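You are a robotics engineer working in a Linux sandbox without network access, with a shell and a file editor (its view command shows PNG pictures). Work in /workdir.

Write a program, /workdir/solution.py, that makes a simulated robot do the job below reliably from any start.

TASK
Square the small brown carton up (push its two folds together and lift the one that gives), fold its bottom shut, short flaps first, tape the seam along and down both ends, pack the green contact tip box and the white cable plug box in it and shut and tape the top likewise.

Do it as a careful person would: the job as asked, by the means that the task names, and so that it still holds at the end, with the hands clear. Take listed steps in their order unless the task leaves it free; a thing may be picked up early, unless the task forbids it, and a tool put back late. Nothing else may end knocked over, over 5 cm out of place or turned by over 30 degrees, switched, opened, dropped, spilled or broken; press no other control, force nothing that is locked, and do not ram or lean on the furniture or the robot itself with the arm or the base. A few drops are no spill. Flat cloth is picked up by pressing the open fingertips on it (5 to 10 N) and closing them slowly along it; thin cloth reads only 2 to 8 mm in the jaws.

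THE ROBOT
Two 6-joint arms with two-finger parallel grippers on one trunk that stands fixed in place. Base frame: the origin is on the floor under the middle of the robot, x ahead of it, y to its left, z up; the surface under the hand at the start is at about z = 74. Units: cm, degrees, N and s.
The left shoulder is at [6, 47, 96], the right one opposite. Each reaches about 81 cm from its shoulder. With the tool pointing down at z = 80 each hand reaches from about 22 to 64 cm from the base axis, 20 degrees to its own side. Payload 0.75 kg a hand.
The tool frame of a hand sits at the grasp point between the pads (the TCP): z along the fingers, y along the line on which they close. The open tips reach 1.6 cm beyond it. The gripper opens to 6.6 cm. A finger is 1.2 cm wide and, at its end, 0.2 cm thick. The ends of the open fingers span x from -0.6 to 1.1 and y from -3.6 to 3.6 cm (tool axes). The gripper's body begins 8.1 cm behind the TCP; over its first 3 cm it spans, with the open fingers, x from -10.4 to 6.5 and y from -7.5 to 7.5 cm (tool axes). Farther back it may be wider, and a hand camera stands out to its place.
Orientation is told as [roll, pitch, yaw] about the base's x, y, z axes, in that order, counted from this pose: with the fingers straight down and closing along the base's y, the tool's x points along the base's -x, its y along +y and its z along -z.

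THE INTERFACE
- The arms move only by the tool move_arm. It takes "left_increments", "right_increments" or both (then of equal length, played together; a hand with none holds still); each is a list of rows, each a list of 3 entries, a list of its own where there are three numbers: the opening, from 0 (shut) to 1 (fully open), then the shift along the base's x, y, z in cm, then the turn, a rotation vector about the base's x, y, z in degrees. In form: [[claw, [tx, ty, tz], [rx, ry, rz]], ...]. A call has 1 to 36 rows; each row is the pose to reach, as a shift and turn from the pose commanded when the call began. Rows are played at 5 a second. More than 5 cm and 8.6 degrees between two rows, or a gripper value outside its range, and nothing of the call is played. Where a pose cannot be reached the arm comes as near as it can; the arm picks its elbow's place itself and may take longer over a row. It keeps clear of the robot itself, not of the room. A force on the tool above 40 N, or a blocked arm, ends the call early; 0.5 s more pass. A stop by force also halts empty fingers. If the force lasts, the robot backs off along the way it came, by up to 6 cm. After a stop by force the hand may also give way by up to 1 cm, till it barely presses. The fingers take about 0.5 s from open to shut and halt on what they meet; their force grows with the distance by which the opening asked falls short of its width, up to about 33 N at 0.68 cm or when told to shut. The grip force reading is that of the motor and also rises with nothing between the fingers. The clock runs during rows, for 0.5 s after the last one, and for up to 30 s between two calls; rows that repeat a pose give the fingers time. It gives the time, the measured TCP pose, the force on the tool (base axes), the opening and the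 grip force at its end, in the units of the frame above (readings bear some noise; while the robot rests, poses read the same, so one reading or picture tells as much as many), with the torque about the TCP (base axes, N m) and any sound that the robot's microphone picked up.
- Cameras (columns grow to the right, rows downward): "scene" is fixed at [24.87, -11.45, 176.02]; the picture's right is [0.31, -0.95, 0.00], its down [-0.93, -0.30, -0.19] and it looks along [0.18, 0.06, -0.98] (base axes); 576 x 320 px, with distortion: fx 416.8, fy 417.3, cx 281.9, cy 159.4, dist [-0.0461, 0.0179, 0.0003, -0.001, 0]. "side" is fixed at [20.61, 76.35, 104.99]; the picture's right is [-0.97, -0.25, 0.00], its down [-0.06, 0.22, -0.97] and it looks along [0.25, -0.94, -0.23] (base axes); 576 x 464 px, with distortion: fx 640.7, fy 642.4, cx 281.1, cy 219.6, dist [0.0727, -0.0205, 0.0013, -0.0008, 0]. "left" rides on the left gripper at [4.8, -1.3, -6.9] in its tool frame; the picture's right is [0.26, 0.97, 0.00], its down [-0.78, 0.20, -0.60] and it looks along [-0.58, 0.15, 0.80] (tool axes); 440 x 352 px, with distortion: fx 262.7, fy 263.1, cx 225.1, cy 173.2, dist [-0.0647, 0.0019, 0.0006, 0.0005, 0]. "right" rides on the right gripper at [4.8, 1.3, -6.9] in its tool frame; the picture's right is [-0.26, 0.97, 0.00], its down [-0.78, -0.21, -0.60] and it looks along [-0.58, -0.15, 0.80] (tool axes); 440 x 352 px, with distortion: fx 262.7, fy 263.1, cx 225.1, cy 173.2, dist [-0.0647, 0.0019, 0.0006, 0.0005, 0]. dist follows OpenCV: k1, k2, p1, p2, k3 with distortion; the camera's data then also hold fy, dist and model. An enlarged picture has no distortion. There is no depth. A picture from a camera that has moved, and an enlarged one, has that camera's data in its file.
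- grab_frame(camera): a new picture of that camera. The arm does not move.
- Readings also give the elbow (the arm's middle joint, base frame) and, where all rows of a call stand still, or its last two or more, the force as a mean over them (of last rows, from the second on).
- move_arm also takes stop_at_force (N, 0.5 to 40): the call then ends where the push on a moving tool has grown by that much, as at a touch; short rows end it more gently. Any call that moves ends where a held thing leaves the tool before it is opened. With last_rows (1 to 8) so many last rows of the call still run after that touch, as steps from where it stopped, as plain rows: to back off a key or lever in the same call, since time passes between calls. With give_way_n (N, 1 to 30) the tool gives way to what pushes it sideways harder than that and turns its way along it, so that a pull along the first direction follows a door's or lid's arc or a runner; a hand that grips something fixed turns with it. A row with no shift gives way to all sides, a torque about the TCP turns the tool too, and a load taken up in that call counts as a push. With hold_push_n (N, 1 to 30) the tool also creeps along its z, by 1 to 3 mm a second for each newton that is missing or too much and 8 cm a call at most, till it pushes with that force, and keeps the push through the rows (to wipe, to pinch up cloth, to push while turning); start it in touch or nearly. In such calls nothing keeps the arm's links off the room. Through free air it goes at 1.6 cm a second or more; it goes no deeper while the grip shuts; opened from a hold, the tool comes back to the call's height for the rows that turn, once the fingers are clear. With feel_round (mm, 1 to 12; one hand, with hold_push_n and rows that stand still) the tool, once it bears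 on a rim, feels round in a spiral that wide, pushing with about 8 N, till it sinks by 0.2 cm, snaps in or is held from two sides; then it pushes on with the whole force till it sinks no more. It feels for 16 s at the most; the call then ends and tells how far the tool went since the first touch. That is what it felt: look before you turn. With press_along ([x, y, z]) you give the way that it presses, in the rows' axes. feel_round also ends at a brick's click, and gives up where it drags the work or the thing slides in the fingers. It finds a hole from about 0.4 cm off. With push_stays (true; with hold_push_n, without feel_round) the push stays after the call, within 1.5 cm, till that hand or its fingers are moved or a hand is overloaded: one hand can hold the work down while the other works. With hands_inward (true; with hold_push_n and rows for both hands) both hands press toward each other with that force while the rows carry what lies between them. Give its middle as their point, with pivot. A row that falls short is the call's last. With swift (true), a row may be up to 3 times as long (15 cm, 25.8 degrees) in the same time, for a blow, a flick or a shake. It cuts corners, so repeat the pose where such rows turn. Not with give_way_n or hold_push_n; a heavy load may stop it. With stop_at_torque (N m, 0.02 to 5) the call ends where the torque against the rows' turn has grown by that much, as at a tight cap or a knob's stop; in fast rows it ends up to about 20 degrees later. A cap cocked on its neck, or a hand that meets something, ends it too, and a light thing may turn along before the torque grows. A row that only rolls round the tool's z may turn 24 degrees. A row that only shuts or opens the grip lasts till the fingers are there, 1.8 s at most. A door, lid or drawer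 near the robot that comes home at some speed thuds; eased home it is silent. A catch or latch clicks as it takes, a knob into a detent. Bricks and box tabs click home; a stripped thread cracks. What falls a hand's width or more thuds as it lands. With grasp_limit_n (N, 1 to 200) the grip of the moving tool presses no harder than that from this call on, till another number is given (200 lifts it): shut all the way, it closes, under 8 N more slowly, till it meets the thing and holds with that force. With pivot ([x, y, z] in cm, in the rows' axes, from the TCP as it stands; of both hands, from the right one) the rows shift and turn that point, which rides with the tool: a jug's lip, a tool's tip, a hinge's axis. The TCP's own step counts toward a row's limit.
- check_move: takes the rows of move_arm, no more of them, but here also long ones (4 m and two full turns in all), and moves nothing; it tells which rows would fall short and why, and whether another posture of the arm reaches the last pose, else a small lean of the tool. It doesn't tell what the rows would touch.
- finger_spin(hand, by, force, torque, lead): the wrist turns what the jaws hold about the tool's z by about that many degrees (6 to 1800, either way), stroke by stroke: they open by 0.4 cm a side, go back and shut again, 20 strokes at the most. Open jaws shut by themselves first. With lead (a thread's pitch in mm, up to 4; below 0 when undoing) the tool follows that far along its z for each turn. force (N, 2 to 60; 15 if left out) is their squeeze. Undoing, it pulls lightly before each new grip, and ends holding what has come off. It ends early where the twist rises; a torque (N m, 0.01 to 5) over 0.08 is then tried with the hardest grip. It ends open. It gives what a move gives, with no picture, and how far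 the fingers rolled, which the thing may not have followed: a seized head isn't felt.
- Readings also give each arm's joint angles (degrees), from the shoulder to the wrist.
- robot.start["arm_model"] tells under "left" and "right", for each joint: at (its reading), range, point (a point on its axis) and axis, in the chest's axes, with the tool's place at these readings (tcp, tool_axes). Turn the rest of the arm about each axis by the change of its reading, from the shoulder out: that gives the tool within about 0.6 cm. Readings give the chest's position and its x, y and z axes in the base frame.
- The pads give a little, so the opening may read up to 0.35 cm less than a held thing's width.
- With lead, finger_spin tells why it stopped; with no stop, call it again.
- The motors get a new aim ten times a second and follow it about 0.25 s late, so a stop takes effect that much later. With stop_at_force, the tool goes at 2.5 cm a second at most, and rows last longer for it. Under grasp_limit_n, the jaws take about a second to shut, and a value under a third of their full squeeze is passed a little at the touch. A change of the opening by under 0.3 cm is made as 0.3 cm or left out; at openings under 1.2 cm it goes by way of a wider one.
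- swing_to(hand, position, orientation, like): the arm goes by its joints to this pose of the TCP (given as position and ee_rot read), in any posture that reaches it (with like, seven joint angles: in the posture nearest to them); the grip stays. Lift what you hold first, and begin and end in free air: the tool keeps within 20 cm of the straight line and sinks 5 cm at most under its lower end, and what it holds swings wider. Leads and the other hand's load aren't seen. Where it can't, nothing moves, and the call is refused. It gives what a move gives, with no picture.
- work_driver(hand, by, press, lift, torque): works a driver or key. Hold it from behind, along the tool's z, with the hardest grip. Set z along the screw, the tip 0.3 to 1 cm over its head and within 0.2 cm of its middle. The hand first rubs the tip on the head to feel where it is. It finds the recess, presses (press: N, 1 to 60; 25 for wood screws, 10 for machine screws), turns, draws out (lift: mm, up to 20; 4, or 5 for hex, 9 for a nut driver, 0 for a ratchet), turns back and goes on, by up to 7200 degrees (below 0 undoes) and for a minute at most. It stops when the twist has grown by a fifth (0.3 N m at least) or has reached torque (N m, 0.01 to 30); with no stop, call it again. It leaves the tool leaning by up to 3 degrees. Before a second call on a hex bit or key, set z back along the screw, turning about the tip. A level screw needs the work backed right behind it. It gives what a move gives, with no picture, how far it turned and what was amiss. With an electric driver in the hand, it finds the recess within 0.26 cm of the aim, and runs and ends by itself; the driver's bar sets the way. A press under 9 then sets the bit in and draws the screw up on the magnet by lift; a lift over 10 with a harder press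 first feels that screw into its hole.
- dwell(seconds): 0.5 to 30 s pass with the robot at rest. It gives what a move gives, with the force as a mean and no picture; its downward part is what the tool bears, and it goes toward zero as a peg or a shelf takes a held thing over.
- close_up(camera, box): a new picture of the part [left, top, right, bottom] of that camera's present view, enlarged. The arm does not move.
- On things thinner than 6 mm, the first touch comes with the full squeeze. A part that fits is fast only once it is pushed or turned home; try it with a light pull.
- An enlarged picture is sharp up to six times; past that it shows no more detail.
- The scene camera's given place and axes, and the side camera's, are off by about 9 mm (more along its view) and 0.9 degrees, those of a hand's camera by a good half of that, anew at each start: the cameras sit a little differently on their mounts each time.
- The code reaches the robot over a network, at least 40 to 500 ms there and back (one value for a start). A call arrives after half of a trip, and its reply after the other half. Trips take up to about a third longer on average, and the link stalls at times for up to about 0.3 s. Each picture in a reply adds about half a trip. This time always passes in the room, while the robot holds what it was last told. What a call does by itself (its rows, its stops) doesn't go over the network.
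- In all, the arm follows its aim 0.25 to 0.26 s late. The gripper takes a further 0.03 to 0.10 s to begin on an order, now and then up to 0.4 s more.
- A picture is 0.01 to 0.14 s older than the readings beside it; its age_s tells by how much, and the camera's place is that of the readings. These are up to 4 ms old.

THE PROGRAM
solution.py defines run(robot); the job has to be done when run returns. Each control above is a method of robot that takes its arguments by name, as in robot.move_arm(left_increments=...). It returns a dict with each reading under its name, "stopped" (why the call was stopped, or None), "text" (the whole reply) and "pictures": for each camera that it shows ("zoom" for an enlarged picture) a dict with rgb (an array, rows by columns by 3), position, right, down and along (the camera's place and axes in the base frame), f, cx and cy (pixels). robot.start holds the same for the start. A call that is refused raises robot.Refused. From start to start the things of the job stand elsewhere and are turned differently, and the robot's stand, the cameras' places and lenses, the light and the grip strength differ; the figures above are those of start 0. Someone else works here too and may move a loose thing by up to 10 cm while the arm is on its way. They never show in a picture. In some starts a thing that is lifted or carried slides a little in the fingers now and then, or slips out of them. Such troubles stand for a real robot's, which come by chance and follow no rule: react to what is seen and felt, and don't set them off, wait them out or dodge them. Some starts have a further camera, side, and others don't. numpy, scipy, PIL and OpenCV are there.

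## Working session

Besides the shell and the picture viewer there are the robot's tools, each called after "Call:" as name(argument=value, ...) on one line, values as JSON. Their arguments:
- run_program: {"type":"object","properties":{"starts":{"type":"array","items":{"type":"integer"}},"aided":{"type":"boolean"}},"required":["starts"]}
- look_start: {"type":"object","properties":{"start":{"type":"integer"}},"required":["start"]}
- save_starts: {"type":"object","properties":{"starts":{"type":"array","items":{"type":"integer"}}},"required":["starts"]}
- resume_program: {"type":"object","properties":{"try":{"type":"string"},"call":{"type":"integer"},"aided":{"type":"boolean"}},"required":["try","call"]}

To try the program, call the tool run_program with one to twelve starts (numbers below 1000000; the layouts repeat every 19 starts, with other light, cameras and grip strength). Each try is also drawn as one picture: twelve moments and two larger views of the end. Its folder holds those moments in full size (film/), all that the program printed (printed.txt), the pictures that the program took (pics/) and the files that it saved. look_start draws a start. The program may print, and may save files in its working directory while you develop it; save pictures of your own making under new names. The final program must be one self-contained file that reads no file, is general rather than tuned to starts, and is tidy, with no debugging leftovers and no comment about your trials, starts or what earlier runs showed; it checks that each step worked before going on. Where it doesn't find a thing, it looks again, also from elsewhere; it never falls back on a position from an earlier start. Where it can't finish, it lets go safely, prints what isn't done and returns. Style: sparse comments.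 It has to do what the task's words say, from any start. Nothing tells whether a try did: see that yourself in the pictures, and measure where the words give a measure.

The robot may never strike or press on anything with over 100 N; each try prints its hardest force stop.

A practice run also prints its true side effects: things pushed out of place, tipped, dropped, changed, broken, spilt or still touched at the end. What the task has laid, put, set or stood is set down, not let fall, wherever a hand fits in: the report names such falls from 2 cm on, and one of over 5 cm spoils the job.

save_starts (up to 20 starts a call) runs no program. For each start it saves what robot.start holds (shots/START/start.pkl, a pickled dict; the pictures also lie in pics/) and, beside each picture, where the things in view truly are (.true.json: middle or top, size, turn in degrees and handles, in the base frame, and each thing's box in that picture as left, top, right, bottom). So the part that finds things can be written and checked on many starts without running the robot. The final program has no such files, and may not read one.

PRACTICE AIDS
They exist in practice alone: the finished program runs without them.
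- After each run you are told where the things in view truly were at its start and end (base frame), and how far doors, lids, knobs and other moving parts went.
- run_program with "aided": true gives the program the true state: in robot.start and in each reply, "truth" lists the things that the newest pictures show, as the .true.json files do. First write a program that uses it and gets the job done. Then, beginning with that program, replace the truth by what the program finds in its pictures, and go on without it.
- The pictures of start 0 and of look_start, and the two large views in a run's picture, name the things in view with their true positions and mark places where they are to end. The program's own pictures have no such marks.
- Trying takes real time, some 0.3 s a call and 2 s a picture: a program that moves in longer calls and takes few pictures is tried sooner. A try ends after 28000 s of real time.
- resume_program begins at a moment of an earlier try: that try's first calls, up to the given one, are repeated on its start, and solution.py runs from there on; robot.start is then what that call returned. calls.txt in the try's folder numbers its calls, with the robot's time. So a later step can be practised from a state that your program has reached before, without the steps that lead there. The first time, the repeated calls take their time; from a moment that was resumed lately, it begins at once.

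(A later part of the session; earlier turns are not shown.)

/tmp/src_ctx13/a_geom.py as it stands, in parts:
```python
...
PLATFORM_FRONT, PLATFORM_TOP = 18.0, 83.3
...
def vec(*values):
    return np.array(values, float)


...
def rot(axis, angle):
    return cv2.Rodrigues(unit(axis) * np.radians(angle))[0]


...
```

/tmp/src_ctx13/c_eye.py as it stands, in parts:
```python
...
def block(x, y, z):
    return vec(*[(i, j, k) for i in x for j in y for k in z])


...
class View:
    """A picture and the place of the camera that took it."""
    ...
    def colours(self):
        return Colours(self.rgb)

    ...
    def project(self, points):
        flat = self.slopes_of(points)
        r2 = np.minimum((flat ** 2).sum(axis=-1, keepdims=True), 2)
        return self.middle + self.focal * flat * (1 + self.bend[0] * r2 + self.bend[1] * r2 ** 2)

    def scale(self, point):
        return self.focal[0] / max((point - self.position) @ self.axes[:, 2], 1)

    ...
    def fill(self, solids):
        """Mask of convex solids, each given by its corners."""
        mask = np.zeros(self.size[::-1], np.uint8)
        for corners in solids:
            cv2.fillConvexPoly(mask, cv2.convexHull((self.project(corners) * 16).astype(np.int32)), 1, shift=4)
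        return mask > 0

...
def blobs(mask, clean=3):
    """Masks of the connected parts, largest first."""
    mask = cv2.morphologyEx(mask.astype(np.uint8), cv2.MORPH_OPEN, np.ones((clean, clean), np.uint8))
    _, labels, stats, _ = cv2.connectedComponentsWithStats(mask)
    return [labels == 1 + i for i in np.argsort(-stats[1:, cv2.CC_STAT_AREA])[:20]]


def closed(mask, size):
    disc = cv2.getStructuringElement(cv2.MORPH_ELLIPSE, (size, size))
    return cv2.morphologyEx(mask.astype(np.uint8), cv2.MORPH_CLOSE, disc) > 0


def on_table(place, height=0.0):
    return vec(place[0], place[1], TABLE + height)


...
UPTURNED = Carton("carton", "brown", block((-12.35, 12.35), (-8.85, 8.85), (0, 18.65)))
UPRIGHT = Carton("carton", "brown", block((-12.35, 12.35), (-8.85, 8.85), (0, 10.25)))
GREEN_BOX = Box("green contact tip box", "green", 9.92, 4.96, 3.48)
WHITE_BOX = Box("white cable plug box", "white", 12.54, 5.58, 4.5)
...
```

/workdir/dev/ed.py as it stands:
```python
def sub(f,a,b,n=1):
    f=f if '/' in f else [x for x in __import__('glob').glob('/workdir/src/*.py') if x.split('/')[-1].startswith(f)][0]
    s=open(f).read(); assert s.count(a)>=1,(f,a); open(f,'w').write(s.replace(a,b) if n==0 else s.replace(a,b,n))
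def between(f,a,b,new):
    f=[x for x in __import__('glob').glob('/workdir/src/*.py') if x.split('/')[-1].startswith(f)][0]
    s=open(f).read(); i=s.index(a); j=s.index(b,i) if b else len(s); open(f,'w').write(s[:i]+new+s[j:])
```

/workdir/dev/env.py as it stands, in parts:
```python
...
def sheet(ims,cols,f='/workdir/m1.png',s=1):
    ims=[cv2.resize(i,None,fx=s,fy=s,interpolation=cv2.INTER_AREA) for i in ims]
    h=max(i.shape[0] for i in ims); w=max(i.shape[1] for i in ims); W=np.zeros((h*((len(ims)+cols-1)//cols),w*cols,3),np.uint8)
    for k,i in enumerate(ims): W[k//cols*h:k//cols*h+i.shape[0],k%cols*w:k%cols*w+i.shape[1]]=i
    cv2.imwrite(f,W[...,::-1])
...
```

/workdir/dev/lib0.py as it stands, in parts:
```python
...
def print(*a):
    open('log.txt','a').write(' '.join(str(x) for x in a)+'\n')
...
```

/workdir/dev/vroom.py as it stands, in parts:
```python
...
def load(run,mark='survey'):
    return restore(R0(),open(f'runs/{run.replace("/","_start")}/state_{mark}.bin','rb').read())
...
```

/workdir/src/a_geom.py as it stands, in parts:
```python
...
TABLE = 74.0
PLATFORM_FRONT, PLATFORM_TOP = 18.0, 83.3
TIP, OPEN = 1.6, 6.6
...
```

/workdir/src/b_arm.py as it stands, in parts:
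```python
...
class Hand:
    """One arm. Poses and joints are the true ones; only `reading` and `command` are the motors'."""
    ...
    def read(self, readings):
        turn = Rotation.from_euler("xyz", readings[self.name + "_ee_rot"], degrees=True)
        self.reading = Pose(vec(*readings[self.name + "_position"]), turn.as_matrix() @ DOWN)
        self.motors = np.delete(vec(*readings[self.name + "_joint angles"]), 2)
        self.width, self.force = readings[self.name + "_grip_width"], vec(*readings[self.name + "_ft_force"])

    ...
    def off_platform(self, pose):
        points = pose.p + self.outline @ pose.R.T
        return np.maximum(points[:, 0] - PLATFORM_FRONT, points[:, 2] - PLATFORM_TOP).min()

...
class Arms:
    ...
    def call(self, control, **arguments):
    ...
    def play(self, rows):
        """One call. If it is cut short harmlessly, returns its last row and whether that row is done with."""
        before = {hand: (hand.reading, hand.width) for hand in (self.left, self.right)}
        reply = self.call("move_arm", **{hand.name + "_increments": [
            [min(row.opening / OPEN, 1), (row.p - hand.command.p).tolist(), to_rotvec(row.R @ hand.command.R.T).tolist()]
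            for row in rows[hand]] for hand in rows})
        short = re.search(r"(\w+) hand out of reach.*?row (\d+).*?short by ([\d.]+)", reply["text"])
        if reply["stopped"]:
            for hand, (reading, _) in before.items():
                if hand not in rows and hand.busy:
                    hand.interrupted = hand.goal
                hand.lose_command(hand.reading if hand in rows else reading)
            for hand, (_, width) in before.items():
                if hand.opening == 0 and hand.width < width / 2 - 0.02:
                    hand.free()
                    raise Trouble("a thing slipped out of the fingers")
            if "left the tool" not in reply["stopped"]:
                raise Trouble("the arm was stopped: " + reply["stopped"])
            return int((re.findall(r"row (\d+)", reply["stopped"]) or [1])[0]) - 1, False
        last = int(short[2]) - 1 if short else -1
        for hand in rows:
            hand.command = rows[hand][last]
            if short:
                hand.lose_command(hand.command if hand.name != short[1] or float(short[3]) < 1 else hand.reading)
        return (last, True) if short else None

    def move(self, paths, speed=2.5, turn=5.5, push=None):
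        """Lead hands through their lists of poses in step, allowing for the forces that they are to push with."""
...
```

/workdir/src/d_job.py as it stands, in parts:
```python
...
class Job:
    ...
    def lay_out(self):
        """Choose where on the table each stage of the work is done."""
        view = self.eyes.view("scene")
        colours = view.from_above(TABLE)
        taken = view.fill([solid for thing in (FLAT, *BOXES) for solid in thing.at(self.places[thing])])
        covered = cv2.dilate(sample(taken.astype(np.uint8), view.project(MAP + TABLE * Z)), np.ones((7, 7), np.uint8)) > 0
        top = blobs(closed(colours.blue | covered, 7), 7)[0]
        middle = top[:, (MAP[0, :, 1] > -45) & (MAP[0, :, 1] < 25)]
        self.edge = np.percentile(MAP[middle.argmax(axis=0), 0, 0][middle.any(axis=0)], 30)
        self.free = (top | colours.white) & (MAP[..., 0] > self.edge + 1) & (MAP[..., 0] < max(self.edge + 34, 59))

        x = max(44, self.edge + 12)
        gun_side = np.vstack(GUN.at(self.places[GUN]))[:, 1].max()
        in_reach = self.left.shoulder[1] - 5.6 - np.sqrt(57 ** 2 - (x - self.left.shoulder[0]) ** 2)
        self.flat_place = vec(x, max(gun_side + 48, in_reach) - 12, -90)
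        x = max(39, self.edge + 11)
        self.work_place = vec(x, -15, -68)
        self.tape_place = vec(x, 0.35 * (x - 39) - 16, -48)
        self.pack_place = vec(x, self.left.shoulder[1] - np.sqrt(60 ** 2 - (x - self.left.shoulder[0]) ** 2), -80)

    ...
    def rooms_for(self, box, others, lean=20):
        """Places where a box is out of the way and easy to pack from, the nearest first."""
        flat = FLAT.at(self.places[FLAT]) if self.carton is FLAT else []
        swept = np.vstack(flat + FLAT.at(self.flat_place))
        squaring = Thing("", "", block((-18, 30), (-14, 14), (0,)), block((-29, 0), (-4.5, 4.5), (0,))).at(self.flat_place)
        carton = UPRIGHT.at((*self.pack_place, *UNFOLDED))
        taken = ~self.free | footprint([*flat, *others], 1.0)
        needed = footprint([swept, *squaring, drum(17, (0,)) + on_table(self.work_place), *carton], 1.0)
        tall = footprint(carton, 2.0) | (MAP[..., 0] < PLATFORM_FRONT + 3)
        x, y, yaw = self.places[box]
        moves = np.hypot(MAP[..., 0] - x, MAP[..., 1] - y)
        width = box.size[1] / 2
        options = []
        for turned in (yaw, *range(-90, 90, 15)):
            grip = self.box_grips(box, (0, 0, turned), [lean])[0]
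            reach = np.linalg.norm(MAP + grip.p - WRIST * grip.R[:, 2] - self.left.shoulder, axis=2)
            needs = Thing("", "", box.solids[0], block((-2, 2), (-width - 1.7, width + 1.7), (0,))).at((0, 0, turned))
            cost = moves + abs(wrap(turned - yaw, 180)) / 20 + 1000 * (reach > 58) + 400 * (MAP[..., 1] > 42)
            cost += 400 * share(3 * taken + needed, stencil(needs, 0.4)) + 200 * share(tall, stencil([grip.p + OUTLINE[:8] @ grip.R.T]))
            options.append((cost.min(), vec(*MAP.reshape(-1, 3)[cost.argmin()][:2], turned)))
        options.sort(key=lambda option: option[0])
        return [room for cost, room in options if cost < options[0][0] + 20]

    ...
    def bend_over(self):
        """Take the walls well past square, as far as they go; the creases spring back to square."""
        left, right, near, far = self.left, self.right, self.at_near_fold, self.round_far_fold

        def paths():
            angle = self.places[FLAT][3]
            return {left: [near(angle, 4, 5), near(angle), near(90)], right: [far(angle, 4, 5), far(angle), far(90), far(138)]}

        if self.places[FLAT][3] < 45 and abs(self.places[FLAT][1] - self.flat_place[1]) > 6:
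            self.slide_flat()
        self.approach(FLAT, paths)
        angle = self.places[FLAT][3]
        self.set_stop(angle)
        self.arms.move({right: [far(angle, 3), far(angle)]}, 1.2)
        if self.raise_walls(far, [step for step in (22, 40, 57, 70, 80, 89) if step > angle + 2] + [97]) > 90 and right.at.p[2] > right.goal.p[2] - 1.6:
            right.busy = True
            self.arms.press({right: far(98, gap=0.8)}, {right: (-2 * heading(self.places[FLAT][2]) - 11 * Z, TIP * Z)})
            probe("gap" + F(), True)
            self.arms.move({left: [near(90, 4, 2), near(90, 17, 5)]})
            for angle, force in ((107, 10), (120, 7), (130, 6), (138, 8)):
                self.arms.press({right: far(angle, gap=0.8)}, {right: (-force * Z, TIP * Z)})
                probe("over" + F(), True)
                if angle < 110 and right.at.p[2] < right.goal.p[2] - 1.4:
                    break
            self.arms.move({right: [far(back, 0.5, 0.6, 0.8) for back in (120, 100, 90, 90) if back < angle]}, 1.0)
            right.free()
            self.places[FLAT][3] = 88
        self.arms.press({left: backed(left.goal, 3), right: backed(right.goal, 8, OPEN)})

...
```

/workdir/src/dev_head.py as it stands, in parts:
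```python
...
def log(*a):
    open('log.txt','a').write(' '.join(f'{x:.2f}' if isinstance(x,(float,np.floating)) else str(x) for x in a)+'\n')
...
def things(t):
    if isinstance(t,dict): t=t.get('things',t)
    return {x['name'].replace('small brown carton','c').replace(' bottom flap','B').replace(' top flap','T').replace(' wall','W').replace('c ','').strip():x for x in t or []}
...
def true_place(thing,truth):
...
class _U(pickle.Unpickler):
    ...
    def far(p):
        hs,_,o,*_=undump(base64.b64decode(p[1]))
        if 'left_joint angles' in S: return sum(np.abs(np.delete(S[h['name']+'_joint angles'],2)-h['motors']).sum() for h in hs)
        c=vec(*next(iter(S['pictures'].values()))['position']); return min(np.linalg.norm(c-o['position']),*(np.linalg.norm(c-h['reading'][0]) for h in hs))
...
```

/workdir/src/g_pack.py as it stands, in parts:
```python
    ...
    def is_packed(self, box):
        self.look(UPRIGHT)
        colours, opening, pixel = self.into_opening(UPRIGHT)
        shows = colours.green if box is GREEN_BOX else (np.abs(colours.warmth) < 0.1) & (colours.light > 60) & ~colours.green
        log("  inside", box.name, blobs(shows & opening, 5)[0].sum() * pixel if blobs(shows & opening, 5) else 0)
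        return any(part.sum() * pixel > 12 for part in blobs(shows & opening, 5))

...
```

View /workdir/m1.png

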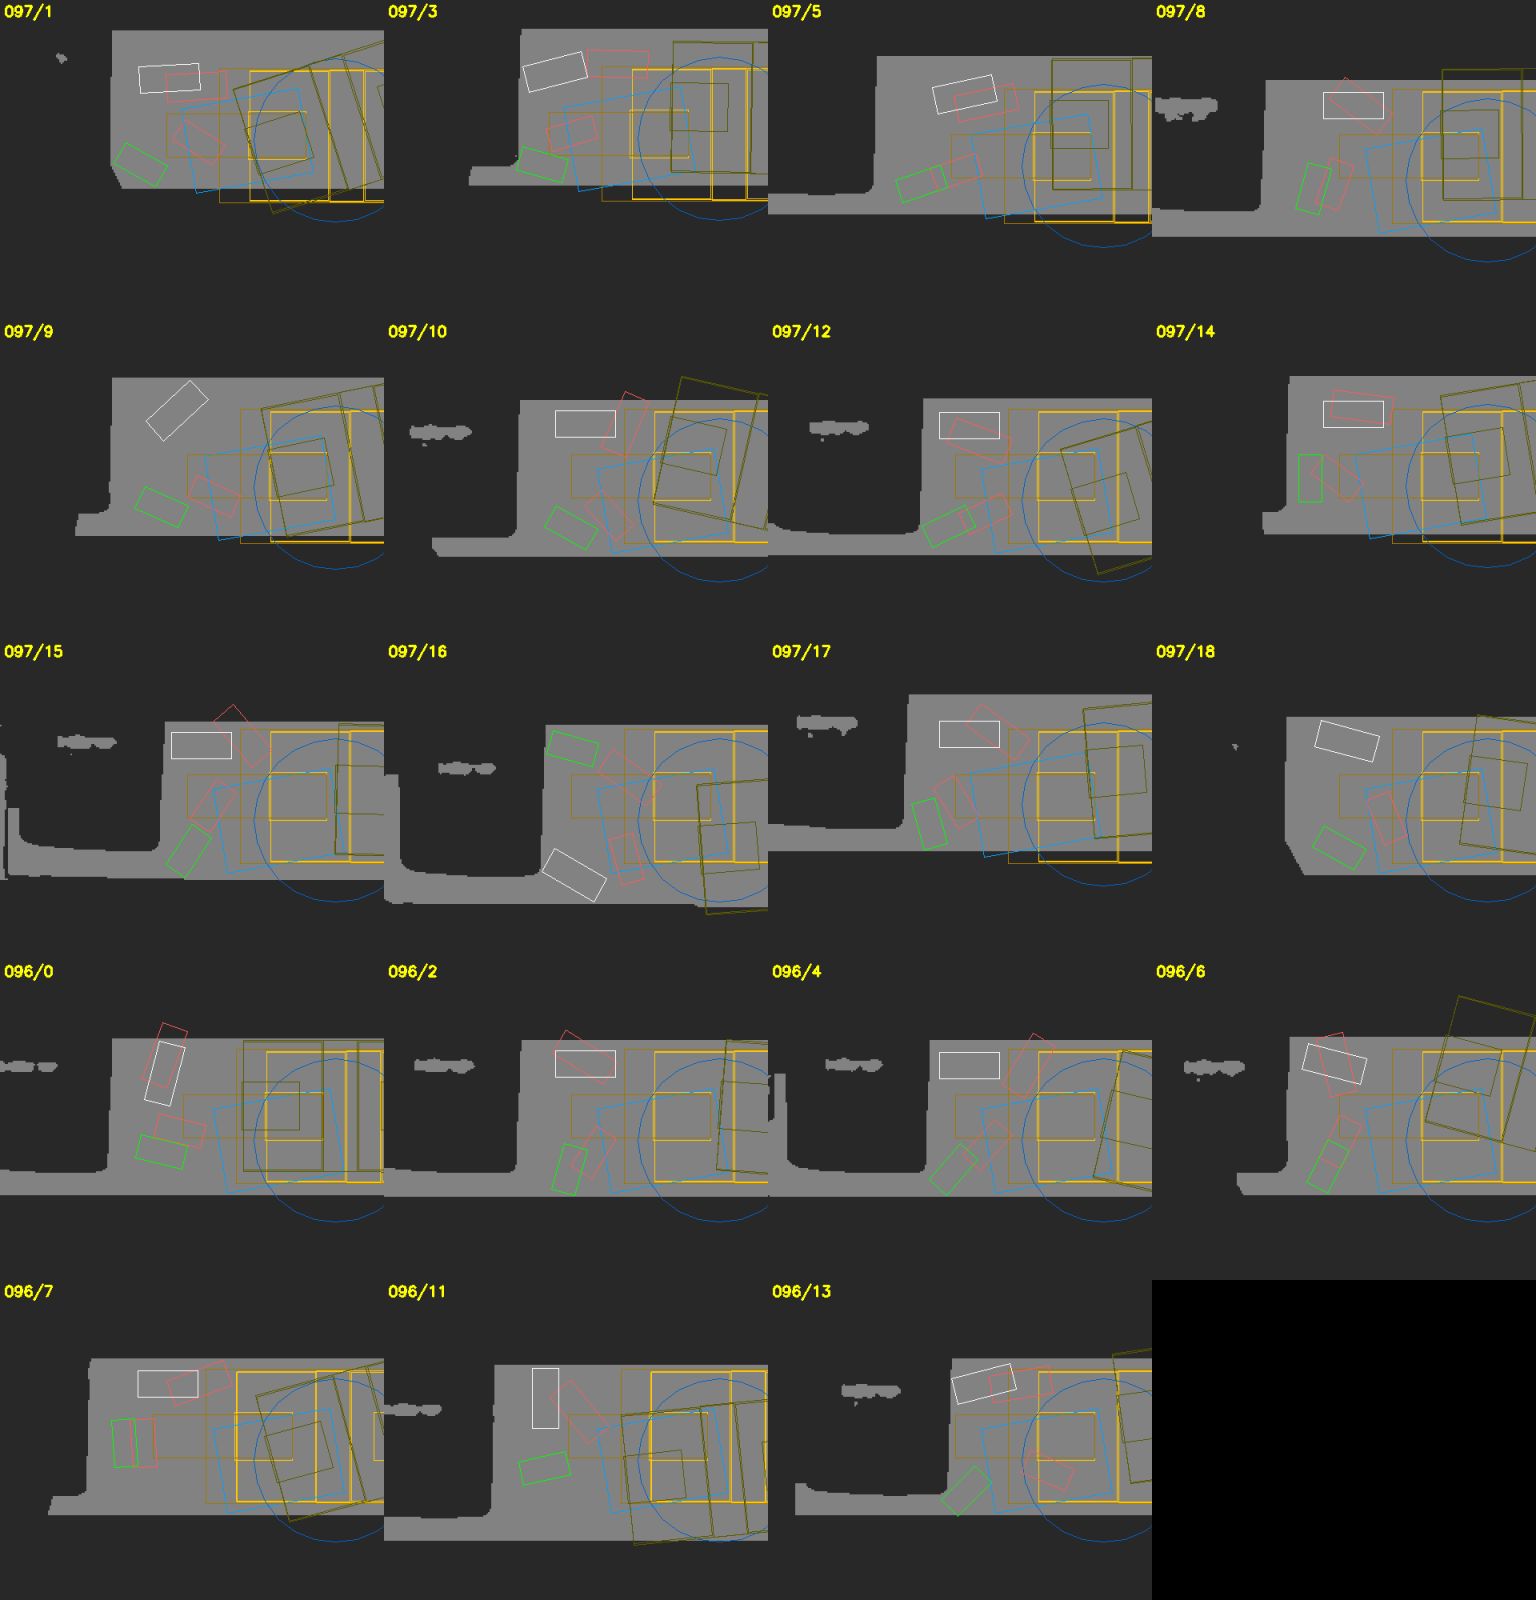

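```bash
cd /workdir && awk '/^MARK clear_boxes/{p=1} /^MARK square_up/{p=0} p' runs/097_start15/log.txt | cut -c1-230 | tail -45; for s in 1 5 8 9 10 12 14 16 17 18; do echo "$s: $(awk '/^MARK clear_boxes/{p=1} /^MARK square_up/{p=0} p' runs/097_start$s/log.txt | grep -A1 ' free ' | grep -o 'W[0-9.]* \|flat  . \[[^]]*\]' | tr '\n' ' ')"; done
```

```text
   126 55  F l[7. 1. 7.] r[-5. -9.  4.] l[0.09 0.09 0.18] r[0.11 0.33 0.02] W56.0 c:[45.3, -11.4, 74.4] y-90.0 t1
   128 74  F l[-2. 11. 16.] r[-4. -9.  8.] l[0.18 0.34 0.24] r[ 0.09  0.09 -0.05] W74.1 c:[45.3, -11.2, 74.5] y-90.0 t2
   131 free l[-0.34  0.35 -0.72] r[-0.01 -0.03 -0.15] W16.2 c:[45.3, -11.7, 74.2] y-90.0 t0
  see 133 flat  2 [ 44.9 -12.4 -91.7  16.6] [-0.4 -0.7 -1.7]
  see 138 flat  3 [ 44.9 -12.5 -91.7  16.3] [-0.4 -0.8 -1.7]
   143 22  F l[-4. 11. 10.] r[-1. -1. -5.] l[ 0.19 -0.4   0.15] r[-0.95  1.14 -0.49] W25.1 c:[45.4, -11.0, 74.2] y-91.0 t0
   145 40  F l[10. -5.  4.] r[ 5. -1. -2.] l[ 0.12 -0.42  0.21] r[-0.41  0.95 -0.19] W39.7 c:[45.5, -11.1, 74.5] y-91.0 t2
   147 57  F l[ 9. -2.  5.] r[-2. -5. -3.] l[ 0.16 -0.24  0.23] r[-0.26  0.21 -0.49] W50.5 c:[45.5, -10.9, 75.1] y-91.0 t3
   149 70  F l[3. 4. 9.] r[  0. -14.   6.] l[0.18 0.14 0.22] r[ 0.38 -0.8  -0.07] W55.6 c:[45.6, -10.6, 75.6] y-90.0 t5
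   151 80  F l[-5.  7. 18.] r[-6. -9. 13.] l[0.2  0.24 0.37] r[-0.01  0.12 -0.7 ] W78.1 c:[45.5, -10.6, 74.5] y-90.0 t1
   153 89  F l[-3.  8. 17.] r[-6. -5. 10.] l[0.21 0.21 0.33] r[ 0.08  0.43 -0.18] W90.9 c:[45.6, -10.6, 74.5] y-90.0 t2
  >> 154 stopped in row 3 (right hand): the held thing left the tool; the commanded pose is now the measured one
   156 97  F l[-4.  7.  6.] r[7. 1. 4.] l[0.44 0.03 0.42] r[-0.03  0.06  0.06] W98.5 c:[45.7, -10.8, 74.6] y-91.0 t2
   158 gap F l[-2.  6.  6.] r[-2. -1. 21.] l[ 0.37 -0.01  0.31] r[-0.21  0.21 -0.13] W97.9 c:[45.6, -10.8, 74.5] y-91.0 t2
   161 over F l[ 5. -2. -3.] r[-2.  2. 12.] l[ 0.12 -0.33  0.8 ] r[-0.08  0.58 -0.21] W107.2 c:[45.6, -10.8, 74.2] y-91.0 t0
  >> 162 stopped in row 4 (right hand): the held thing left the tool; the commanded pose is now the measured one
   164 over F l[-3. -0. -0.] r[6. 5. 2.] l[-0.03 -0.01  0.02] r[-0.28 -0.04 -0.78] W125.1 c:[45.3, -12.3, 74.2] y-91.0 t0
   166 over F l[-1.  0. -1.] r[-5. -4.  3.] l[ 0.03 -0.03  0.06] r[-0.16 -0.09 -0.69] W134.8 c:[45.3, -12.2, 74.2] y-91.0 t0
   168 over F l[-0. -1.  0.] r[-9. -9. 18.] l[ 0.03 -0.03  0.06] r[ 0.48 -0.08  0.63] W135.0 c:[45.9, -10.8, 74.2] y-91.0 t0
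   171 free l[0.19 0.08 0.42] r[0.25 0.13 0.6 ] W83.5 c:[45.8, -10.8, 74.2] y-91.0 t0
  see 173 flat  2 [ 45.4 -11.6 -92.7  83. ] [-0.4 -0.8 -1.7]
  see 179 flat  3 [ 45.4 -11.6 -92.6  83.1] [-0.4 -0.8 -1.6]
   186 89  F l[-10.  12.  33.] r[-6. -4.  7.] l[ 0.57 -0.82  2.09] r[-0.04  0.46 -0.47] W101.8 c:[45.8, -11.5, 74.2] y-93.0 t0
  >> 187 stopped in row 3 (left hand): the force on the tool passed its limit at 40 N (the readings are from after the stop); the commanded pose is now the measured one
  RETRY the arm was stopped: stopped in row 3 (left hand): the force on the tool passed its limit at 40 N (the readings are from after the stop); the commanded pose is now the measured one attempt>square_up>bend_over>raise_walls>s
  see 195 flat  2 [ 45.5 -12.3 -94.1  82.9] [-0.4 -0.8 -1.1]
  see 199 flat  3 [ 45.5 -12.3 -94.2  82.9] [-0.4 -0.8 -1.2]
   206 89  F l[ 0. -1. 26.] r[-3. -4.  9.] l[-0.1  -1.51  1.71] r[-0.05  0.55 -0.36] W99.6 c:[46.6, -12.9, 74.2] y-96.0 t0
   208 97  F l[-4.  9. 31.] r[ -8. -20.  15.] l[ 0.11 -1.29  1.8 ] r[ 0.44 -1.02 -0.3 ] W101.8 c:[46.9, -13.0, 74.2] y-95.0 t0
   210 gap F l[-2.  4. 29.] r[  2. -10.  26.] l[-0.04 -1.33  1.66] r[ 0.33 -0.63 -0.45] W101.9 c:[46.9, -13.0, 74.2] y-95.0 t0
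  >> 211 stopped in row 3 (right hand): the held thing left the tool; the commanded pose is now the measured one
   214 over F l[ 5. -2. -3.] r[-4. -2.  3.] l[-1.03 -0.01 -0.88] r[-0.9   1.   -1.86] W121.9 c:[46.4, -13.5, 74.2] y-95.0 t0
   217 free l[-0.93 -0.07 -1.11] r[-0.13  1.04  0.46] W83.5 c:[46.6, -13.4, 74.2] y-94.0 t0
  see 219 flat  2 [ 46.1 -14.2 -95.7  83. ] [-0.5 -0.8 -1.7]
  see 225 flat  3 [ 46.1 -14.2 -95.8  83. ] [-0.5 -0.8 -1.8]
   230 89  F l[-5. 12. 16.] r[-3. -2.  6.] l[ 0.2  -0.03  0.26] r[ 0.03  0.52 -0.39] W99.7 c:[46.6, -13.4, 74.2] y-94.0 t0
   232 97  F l[-7. 14. 14.] r[-6. -9. 11.] l[ 0.25 -0.06  0.29] r[ 0.15 -0.07 -0.28] W100.3 c:[46.6, -13.4, 74.2] y-94.0 t0
   234 gap F l[-6. 12. 15.] r[ 7.  1. 22.] l[ 0.29 -0.07  0.3 ] r[ 0.09  0.25 -0.38] W100.3 c:[46.6, -13.4, 74.2] y-94.0 t0
   237 over F l[ 4. -2. -4.] r[-0.  2. 16.] l[-0.48  0.03 -0.57] r[-0.04  0.47 -0.58] W110.9 c:[46.6, -13.4, 74.2] y-94.0 t0
  >> 238 stopped in row 4 (right hand): the held thing left the tool; the commanded pose is now the measured one
   240 over F l[-1.  0. -0.] r[ 0.  0. -3.] l[0. 0. 0.] r[-0.29 -0.19 -1.27] W128.6 c:[46.3, -14.9, 74.2] y-94.0 t0
   242 over F l[-2. -0.  0.] r[-6. -4.  3.] l[0. 0. 0.] r[-0.11 -0.15 -0.53] W135.0 c:[46.4, -14.2, 74.2] y-94.0 t0
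   244 over F l[-1.  0.  1.] r[ -8. -10.  19.] l[0.08 0.05 0.06] r[ 0.27 -0.15  0.51] W135.0 c:[47.0, -12.6, 74.2] y-94.0 t0
   247 free l[ 0.11 -0.02  0.45] r[0.53 0.05 0.75] W90.2 c:[46.9, -12.6, 74.2] y-95.0 t0
  see 249 flat  2 [ 46.5 -13.4 -96.1  89.9] [-0.4 -0.8 -1.1]
1: W2.0  flat  2 [ 48.2  -8.1 -89.1   2. ] W14.9  flat  2 [ 48.1  -7.  -89.5  15.4] W77.7  flat  2 [ 48.7  -6.3 -90.   78. ] W90.1  flat  2 [ 48.9  -6.4 -89.9  90.2] 
5: W17.0  flat  2 [ 44.7 -10.8 -91.   17.2] W83.8  flat  2 [ 45.3 -10.1 -90.3  83.3] W83.9  W90.6  flat  2 [ 45.1 -13.2 -90.7  90.1] 
8: W16.4  flat  2 [ 44.4 -12.3 -90.6  16.8] W81.7  flat  2 [ 44.9 -11.8 -90.8  81.5] W90.8  flat  2 [ 45.  -11.8 -91.1  90.7] 
9: W16.0  flat  2 [ 43.9 -11.1 -87.4  15.9] W85.2  flat  2 [ 44.6 -10.4 -87.7  85.7] 
10: W16.2  flat  2 [ 44.7 -11.7 -92.7  16.3] W82.6  flat  2 [ 45.3 -11.  -92.4  82.7] W91.7  flat  2 [ 45.5 -11.  -92.7  91.7] 
12: W17.5  flat  2 [ 44.4 -12.  -87.4  17.5] W86.9  flat  2 [ 45.  -11.2 -87.8  86.3] 
14: W15.2  flat  2 [ 44.5 -11.7 -86.9  15.2] W77.9  flat  2 [ 45.  -10.8 -86.8  77.9] W88.6  flat  2 [ 45.2 -10.5 -87.2  88.8] 
16: W16.9  flat  2 [ 44.4 -11.5 -89.8  17.8] W83.1  flat  2 [ 44.9 -10.9 -90.3  82.9] W91.5  flat  2 [ 45.  -10.9 -90.9  91.4] 
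17: W16.6  flat  2 [ 44.4 -12.2 -88.1  16.9] W84.2  flat  2 [ 44.8 -11.6 -87.8  84.1] 
18: W16.1  flat  2 [ 44.5 -11.8 -91.2  16.1] W83.5  flat  2 [ 45.1 -11.  -91.6  83.4] W90.6  flat  2 [ 45.2 -10.9 -92.1  90.5] 
```

```bash
cd /workdir && cat > /tmp/vp.py <<'E'
exec(open('/workdir/dev/vgun.py').read())
for f in sorted(glob.glob('runs/09[67]_start*/loc_*.pkl'),key=lambda f:(f.split('/')[1],int(f.split('_')[-1][:-4]))):
    name,h,guess,views,truth=pickle.load(open(f,'rb'))
    if name!='carton' or h>11 or np.any(guess[4:6]) or np.any(guess[6:]) or len(views)!=1: continue
    v=View.__new__(View); v.__dict__.update(views[0]); t=true_place(UPRIGHT,truth)
    if t is None: continue
    place=t; T=things(truth)
    opening=v.fill([block((-11,11),(-7.5,7.5),(UPTURNED.size[2],))@rot(Z,place[2]).T+on_table(place)]); px=v.scale(on_table(place,4))**-2; c=v.colours
    def inn(n):
        b=T.get(n); return None if not b or 'centre' not in b else int(np.linalg.norm(vec(*b['centre'][:2])-place[:2])<9)
    def area(m): 
        b=blobs(m&opening,5); return int(b[0].sum()*px) if b else 0
    print(f[5:-4],inn(GREEN_BOX.name),inn(WHITE_BOX.name),'g',area(c.green),'w',area((np.abs(c.warmth)<0.1)&(c.light>60)&~c.green),[area((c.warmth<k)&(c.light>50)&~closed(c.green,25)) for k in (.1,.13,.16,.19)],'med',np.percentile(c.warmth[opening],[50,75]))
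E
python3 /tmp/vg.py --help >/dev/null 2>&1 & sleep 0; python3 /tmp/vp.py | awk '{k=$1; sub(/\/.*/,"",k); k=k $2 $3; if(!(k in s)){s[k]=1; print}}'
```

```text
096_start0/loc_591 0 0 g 0 w 0 [0, 0, 0, 1] med [0.22 0.23]
096_start0/loc_649 1 1 g 53 w 58 [63, 64, 70, 79] med [0.21 0.22]
096_start2/loc_1154 0 0 g 0 w 0 [0, 0, 0, 1] med [0.25 0.28]
096_start2/loc_1211 1 1 g 56 w 46 [46, 49, 50, 52] med [0.24 0.28]
096_start6/loc_1511 0 0 g 0 w 0 [0, 0, 1, 2] med [0.26 0.27]
096_start6/loc_1570 1 1 g 54 w 64 [64, 67, 69, 72] med [0.24 0.27]
096_start7/loc_571 0 0 g 0 w 0 [0, 0, 1, 1] med [0.24 0.26]
096_start7/loc_628 1 1 g 46 w 64 [66, 68, 69, 73] med [0.22 0.25]
097_start1/loc_539 0 0 g 0 w 0 [0, 0, 0, 0] med [0.24 0.26]
097_start1/loc_567 1 0 g 54 w 0 [0, 0, 0, 4] med [0.23 0.24]
097_start1/loc_591 1 1 g 53 w 65 [66, 68, 72, 86] med [0.21 0.25]
097_start10/loc_466 0 0 g 0 w 0 [1, 1, 1, 2] med [0.23 0.24]
097_start10/loc_493 1 0 g 52 w 0 [1, 1, 2, 2] med [0.23 0.23]
097_start10/loc_518 1 1 g 52 w 68 [70, 73, 75, 78] med [0.22 0.23]
097_start14/loc_548 0 0 g 0 w 0 [0, 0, 0, 6] med [0.21 0.21]
097_start14/loc_575 1 0 g 49 w 0 [0, 0, 0, 31] med [0.2  0.21]
097_start14/loc_600 1 1 g 48 w 69 [71, 73, 77, 109] med [0.19 0.2 ]
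097_start15/loc_532 0 0 g 0 w 0 [0, 0, 8, 33] med [0.27 0.28]
097_start15/loc_560 1 0 g 52 w 0 [0, 0, 16, 39] med [0.25 0.27]
097_start15/loc_590 1 1 g 51 w 5 [5, 28, 32, 33] med [0.25 0.27]
097_start17/loc_597 0 0 g 0 w 0 [0, 0, 0, 10] med [0.22 0.23]
097_start17/loc_621 1 0 g 53 w 0 [0, 0, 0, 9] med [0.21 0.23]
097_start17/loc_645 1 1 g 52 w 66 [71, 73, 74, 79] med [0.22 0.23]
097_start5/loc_497 0 0 g 0 w 0 [2, 2, 2, 3] med [0.23 0.25]
097_start5/loc_523 1 0 g 55 w 0 [1, 2, 2, 4] med [0.22 0.23]
097_start5/loc_565 1 1 g 53 w 53 [53, 55, 57, 65] med [0.21 0.23]
097_start9/loc_426 0 0 g 0 w 0 [0, 0, 0, 0] med [0.24 0.27]
097_start9/loc_453 1 0 g 53 w 0 [0, 0, 0, 0] med [0.24 0.26]
097_start9/loc_477 1 1 g 53 w 63 [64, 67, 69, 72] med [0.22 0.26]
```

```bash
cd /workdir && cat > /tmp/pl.py <<'E'
exec(open('/workdir/dev/env.py').read())
ims=[]
for s in (16,11,0,13):
    S=pickle.load(open(f'shots/{s}/start.pkl','rb')); v=View(S['pictures']['scene']); h=Hand('right',S); print(s,h.shoulder,v.position)
    im=cv2.resize(v.rgb,None,fx=1.4,fy=1.4); v.focal=v.focal*1.4; v.middle=(v.middle+.5)*1.4-.5
    for y in (-55,-60,-65,55,60):
        cv2.polylines(im,[v.project(vec([0,y,83.3],[18,y,83.3])).astype(np.int32)],False,(255,255,0),1)
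    ims.append(im)
sheet(ims,2)
E
python3 /tmp/pl.py
```

```text
16 [  6.   -46.99  95.99] [  1.56  15.84 189.75]
11 [  6.01 -47.    96.  ] [-14.97 -10.56 203.87]
0 [  6.   -47.    96.01] [ 24.87 -11.45 176.02]
13 [  6.   -47.    95.99] [ 33.85 -15.14 200.35]
```

View /workdir/m1.png

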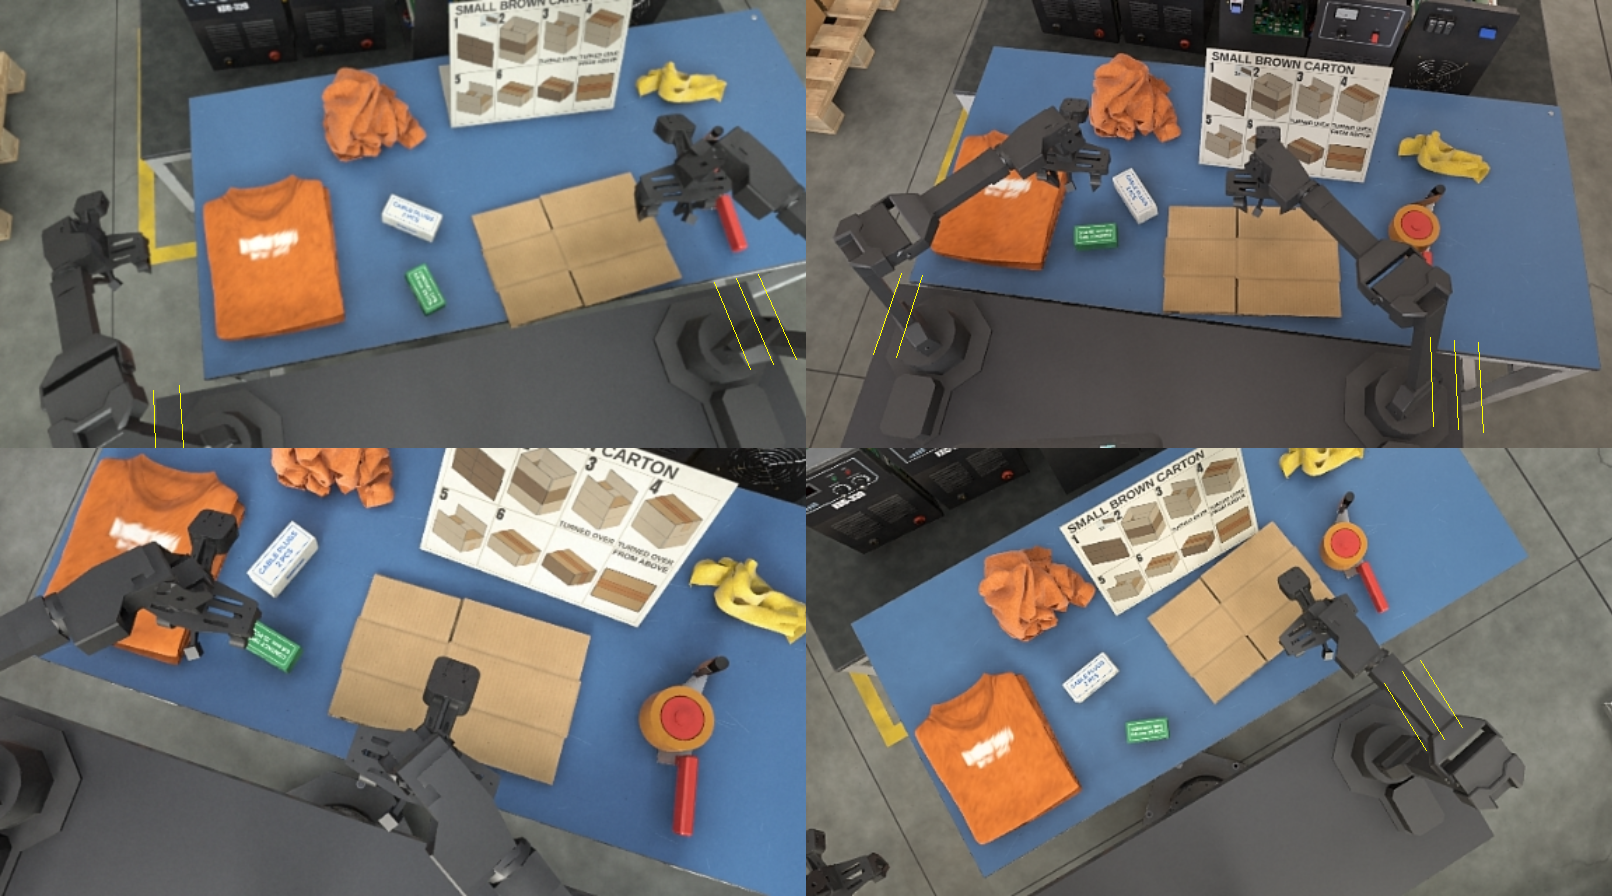

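```bash
cd /workdir && python3 - <<'E'
exec(open('dev/ed.py').read())
sub('a_','PLATFORM_FRONT, PLATFORM_TOP = 18.0, 83.3','PLATFORM = np.array([18.0, 62.0, 83.3])  # front, side and top of the plate that the arms stand on')
sub('b_','return np.maximum(points[:, 0] - PLATFORM_FRONT, points[:, 2] - PLATFORM_TOP).min()','points[:, 1] = np.abs(points[:, 1])\n        return (points - PLATFORM).max(axis=1).min()')
sub('d_','PLATFORM_FRONT + 3','PLATFORM[0] + 3')
sub('d_','block((-29, 0), (-4.5, 4.5), (0,)))','block((-29, 0), (-4.5, 4.5), (0,)),\n                         block((-24, -16), (-8, 8), (0,)))')
sub('d_','max(self.edge + 34, 59)','max(self.edge + 37, 59)')
sub('d_','''                    break
            self.arms.move({right: [far(back, 0.5''','''                    break
            self.arms.call("dwell", seconds=8)
            self.arms.move({right: [far(back, 0.5''')
between('g_','        shows = colours.green if box','        log("  inside"','''        pale = colours.warmth < 0.55 * np.median(colours.warmth[opening])
        shows = colours.green if box is GREEN_BOX else pale & (colours.light > 50) & ~closed(colours.green, 25)
''')
E
grep -n "PLATFORM" src/*.py dev/*.py | cut -c1-150
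for d in runs/09[3-7]_start*; do grep -B1 -A0 "slipped" $d/log.txt | grep -v "^--" | sed "s|^|${d#runs/} |" | sed 's/a thing slipped out of the fingers//; s/the commanded pose.*//' | cut -c1-220; done | head -50
```

```text
src/a_geom.py:20:PLATFORM = np.array([18.0, 62.0, 83.3])  # front, side and top of the plate that the arms stand on
src/b_arm.py:81:        return (points - PLATFORM).max(axis=1).min()
src/d_job.py:291:        tall = footprint(carton, 2.0) | (MAP[..., 0] < PLATFORM[0] + 3)
093_start4   >> 301 stopped in row 7 (right hand): the held thing left the tool; 
093_start4 FAILED  @ xshow>_travel2>travel>move>play
094_start4   >> 301 stopped in row 7 (right hand): the held thing left the tool; 
094_start4 slipped 0.00
096_start2   >> 926 stopped in row 11 (right hand): the held thing left the tool; 
096_start2   RETRY  return_gun>put_gun_back>_travel2>travel>move>play
096_start2   >> 1549 stopped in row 10 (right hand): the held thing left the tool; 
096_start2   RETRY  return_gun>put_gun_back>_travel2>travel>move>play
096_start4   >> 436 stopped in row 19 (right hand): the held thing left the tool; 
096_start4   RETRY  return_gun>put_gun_back>_travel2>travel>move>play
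096_start5   >> 629 stopped in row 6 (right hand): the held thing left the tool; 
096_start5   RETRY  tape>lay_tape>bring_gun>_travel2>travel>move>play
096_start5   >> 877 stopped in row 12 (right hand): the held thing left the tool; 
096_start5   RETRY  return_gun>put_gun_back>_travel2>travel>move>play
096_start6   >> 1368 stopped in row 7 (right hand): the held thing left the tool; 
096_start6   RETRY  tape>lay_tape>bring_gun>_travel2>travel>move>play
097_start12   >> 438 stopped in row 33 (right hand): the held thing left the tool; 
097_start12   RETRY  return_gun>put_gun_back>_travel2>travel>move>play
097_start18   >> 383 stopped in row 6 (right hand): the held thing left the tool; 
097_start18   RETRY  return_gun>put_gun_back>_travel2>travel>move>play
097_start5   >> 532 stopped in row 5 (left hand): the held thing left the tool; 
097_start5   RETRY  attempt>pack>pack_box>pick_box>move>play
097_start8   >> 435 stopped in row 35 (right hand): the held thing left the tool; 
097_start8   RETRY  return_gun>put_gun_back>_travel2>travel>move>play
```

```bash
cd /workdir && cat > /tmp/sl.py <<'E'
exec(open('/workdir/dev/vgun.py').read())
for run,n in (('096_start2',926),('096_start2',1549),('096_start4',436),('096_start5',629),('096_start5',877),('096_start6',1368),('097_start12',438),('097_start18',383),('097_start8',435)):
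    L=open(f'runs/{run}/log.txt').read().split('\n'); i=next(k for k,l in enumerate(L) if f'>> {n} stopped' in l)
    print(run,n,[l[:90] for l in L[i+2:i+5]])
    fs=sorted(glob.glob(f'runs/{run}/loc_*.pkl'),key=lambda f:int(f.split('_')[-1][:-4])); f=[f for f in fs if int(f.split('_')[-1][:-4])>n]
    if f:
        g=things(pickle.load(open(f[0],'rb'))[4]).get('red tape gun'); print('   ',f[0].split('/')[-1],g and {k:g[k] for k in g if k in('centre','yaw','tilt','handles')})
    c=open(f'runs/{run}/calls.txt').read().split('\n'); print('   ',[x[:60] for x in c[n-3:n]])
E
python3 /tmp/sl.py
```

```text
096_start2 926 ['  see 932 tape  2 [ 50.4 -69.1 -25.1] [-1.2 -0.4 -2.1]', '  see 935 tape  1 [ 50.6 -68.9 -24. ] [-1.  -0.2 -1. ]', '   938 gun l[-0.21 -0.04 -0.1 ] r[ 0.1   0.08 -0.2 ] W89.3 c:[45.8, -9.9, 87.6] y133.0 t90']
    loc_932.pkl {'centre': [48.0, -68.3, 76.9], 'yaw': -23.0, 'tilt': 0, 'handles': [[38.7, -66.2, 76.9]]}
    ['924 2067.6 s move_arm', '925 2075.8 s move_arm', '926 2078.8 s move_arm']
096_start2 1549 ['  see 1555 tape  2 [ 53.  -70.3 -26.6] ', '  see 1558 tape  1 [ 52.9 -70.  -25.8] [-0.9 -0.1 -0.8]', '   1562 gun l[-0.16  0.03 -0.14] r[0.25 0.03 0.11] W89.1 c:[33.2, -22.0, 79.2] y132.0 t90']
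    loc_1555.pkl None
    ['1547 3481.5 s move_arm', '1548 3489.8 s move_arm', '1549 3492.6 s move_arm']
096_start4 436 ['  see 441 tape  2 None near [ 58. -53.  24.] ', '  see 442 tape  2 None near [ 58. -53.  24.] ', '  see 445 tape  2 None near [ 58. -53. -36.] ']
    loc_441.pkl {'centre': [57.3, -51.6, 82.7], 'yaw': 86.0, 'tilt': 90, 'handles': [[56.9, -56.5, 90.8]]}
    ['434 815.7 s move_arm', '435 817.5 s move_arm', '436 822.0 s move_arm']
096_start5 629 ['  see 635 tape  2 [ 60.7 -56.   -8.4] ', '  see 638 tape  1 [ 59.9 -55.9  -7.5] [-0.3 -0.1 -0.5]', '   643 gun l[-0.15 -0.12 -0.2 ] r[ 0.08  0.16 -0.01] W88.3 backT:7 c:[47.8, -9.8, 87.6] y1']
    loc_635.pkl None
    ['627 1133.4 s move_arm', '628 1133.5 s close_up', '629 1135.3 s move_arm']
096_start5 877 ['  see 882 tape  2 None near [ 52. -47. -24.] ', '  see 883 tape  2 None near [ 52. -47. -24.] ', '  see 886 tape  2 None near [ 50. -42. -36.] ']
    loc_882.pkl {'centre': [46.3, -40.4, 78.9], 'yaw': 130.0, 'tilt': 90, 'handles': [[52.3, -47.6, 77.2]]}
    ['875 1677.6 s close_up', '876 1683.1 s move_arm', '877 1686.5 s move_arm']
096_start6 1368 ['  see 1373 tape  2 [ 54.4 -60.4  17.7] ', '  see 1375 tape  1 [ 54.4 -60.1  19.1] [ 0.2 -0.3  0.1]', '   1380 gun l[-0.19 -0.03 -0.2 ] r[0.22 0.14 0.7 ] W89.4 c:[45.1, -10.1, 87.6] y132.0 t90']
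    loc_1373.pkl None
    ['1366 2542.9 s move_arm', '1367 2542.9 s close_up', '1368 2545.5 s move_arm']
097_start12 438 ['  see 442 tape  2 None near [ 55. -66. -24.] ', '  see 443 tape  2 None near [ 39.  27. -60.] ', '  see 446 tape  2 None near [ 54. -64. -24.] ']
    loc_442.pkl {'centre': [53.2, -65.8, 82.7], 'yaw': -59.0, 'tilt': 90, 'handles': [[50.7, -61.6, 90.8]]}
    ['436 814.3 s close_up', '437 820.3 s move_arm', '438 828.0 s move_arm']
097_start18 383 ['  see 388 tape  2 None near [ 47. -29.  54.] ', '  see 393 tape  2 None near [ 65. -11.  60.] ', '  see 398 tape  2 None near [ 47.  -6. -48.] ']
    loc_388.pkl {'centre': [27.0, -47.7, 76.7], 'yaw': 102.0, 'tilt': 176, 'handles': [[27.3, -57.2, 76.1]]}
    ['381 599.7 s move_arm', '382 601.5 s move_arm', '383 603.6 s move_arm']
097_start8 435 ['  see 440 tape  2 [ 53.1 -55.   51.1] [-0.9 -0.7 -0.9]', '  see 442 tape  1 [ 53.1 -55.2  51.1] [-1.  -0.9 -0.9]', '   447 gun l[-0.13 -0.07 -0.16] r[-0.06  0.04  0.04] W89.3 c:[45.5, -10.0, 87.6] y132.0 t9']
    loc_440.pkl {'centre': [52.8, -57.7, 76.9], 'yaw': 52.0, 'tilt': 0, 'handles': [[48.4, -66.1, 76.9]]}
    ['433 708.1 s move_arm', '434 710.0 s move_arm', '435 717.8 s move_arm']
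```

```bash
cd /workdir && cat > /tmp/fg.py <<'E'
exec(open('/workdir/dev/vgun.py').read())
ims=[]
for f in ('096_start4/loc_441','096_start5/loc_882','097_start12/loc_442','097_start18/loc_388'):
    name,h,guess,views,truth=pickle.load(open(f'runs/{f}.pkl','rb')); g=things(truth)['red tape gun']
    v=View.__new__(View); v.__dict__.update(views[0]); p=v.project(vec(*g['centre'])).astype(int); print(v.size,p)
    def crop(a): a=cv2.copyMakeBorder(a,60,60,60,60,0); return cv2.resize(a[p[1]:p[1]+120,p[0]:p[0]+120],None,fx=3,fy=3,interpolation=cv2.INTER_CUBIC)
    c=v.colours
    ims.append(np.vstack([crop(v.rgb),crop(np.dstack([c.red*255,c.fiery*255,c.warm*255]).astype(np.uint8))]))
cv2.imwrite('m1.png',np.hstack(ims)[...,::-1])
E
python3 /tmp/fg.py
```

```text
(576, 320) [452  85]
(576, 320) [361 261]
(576, 320) [495 216]
(576, 320) [372 116]
```

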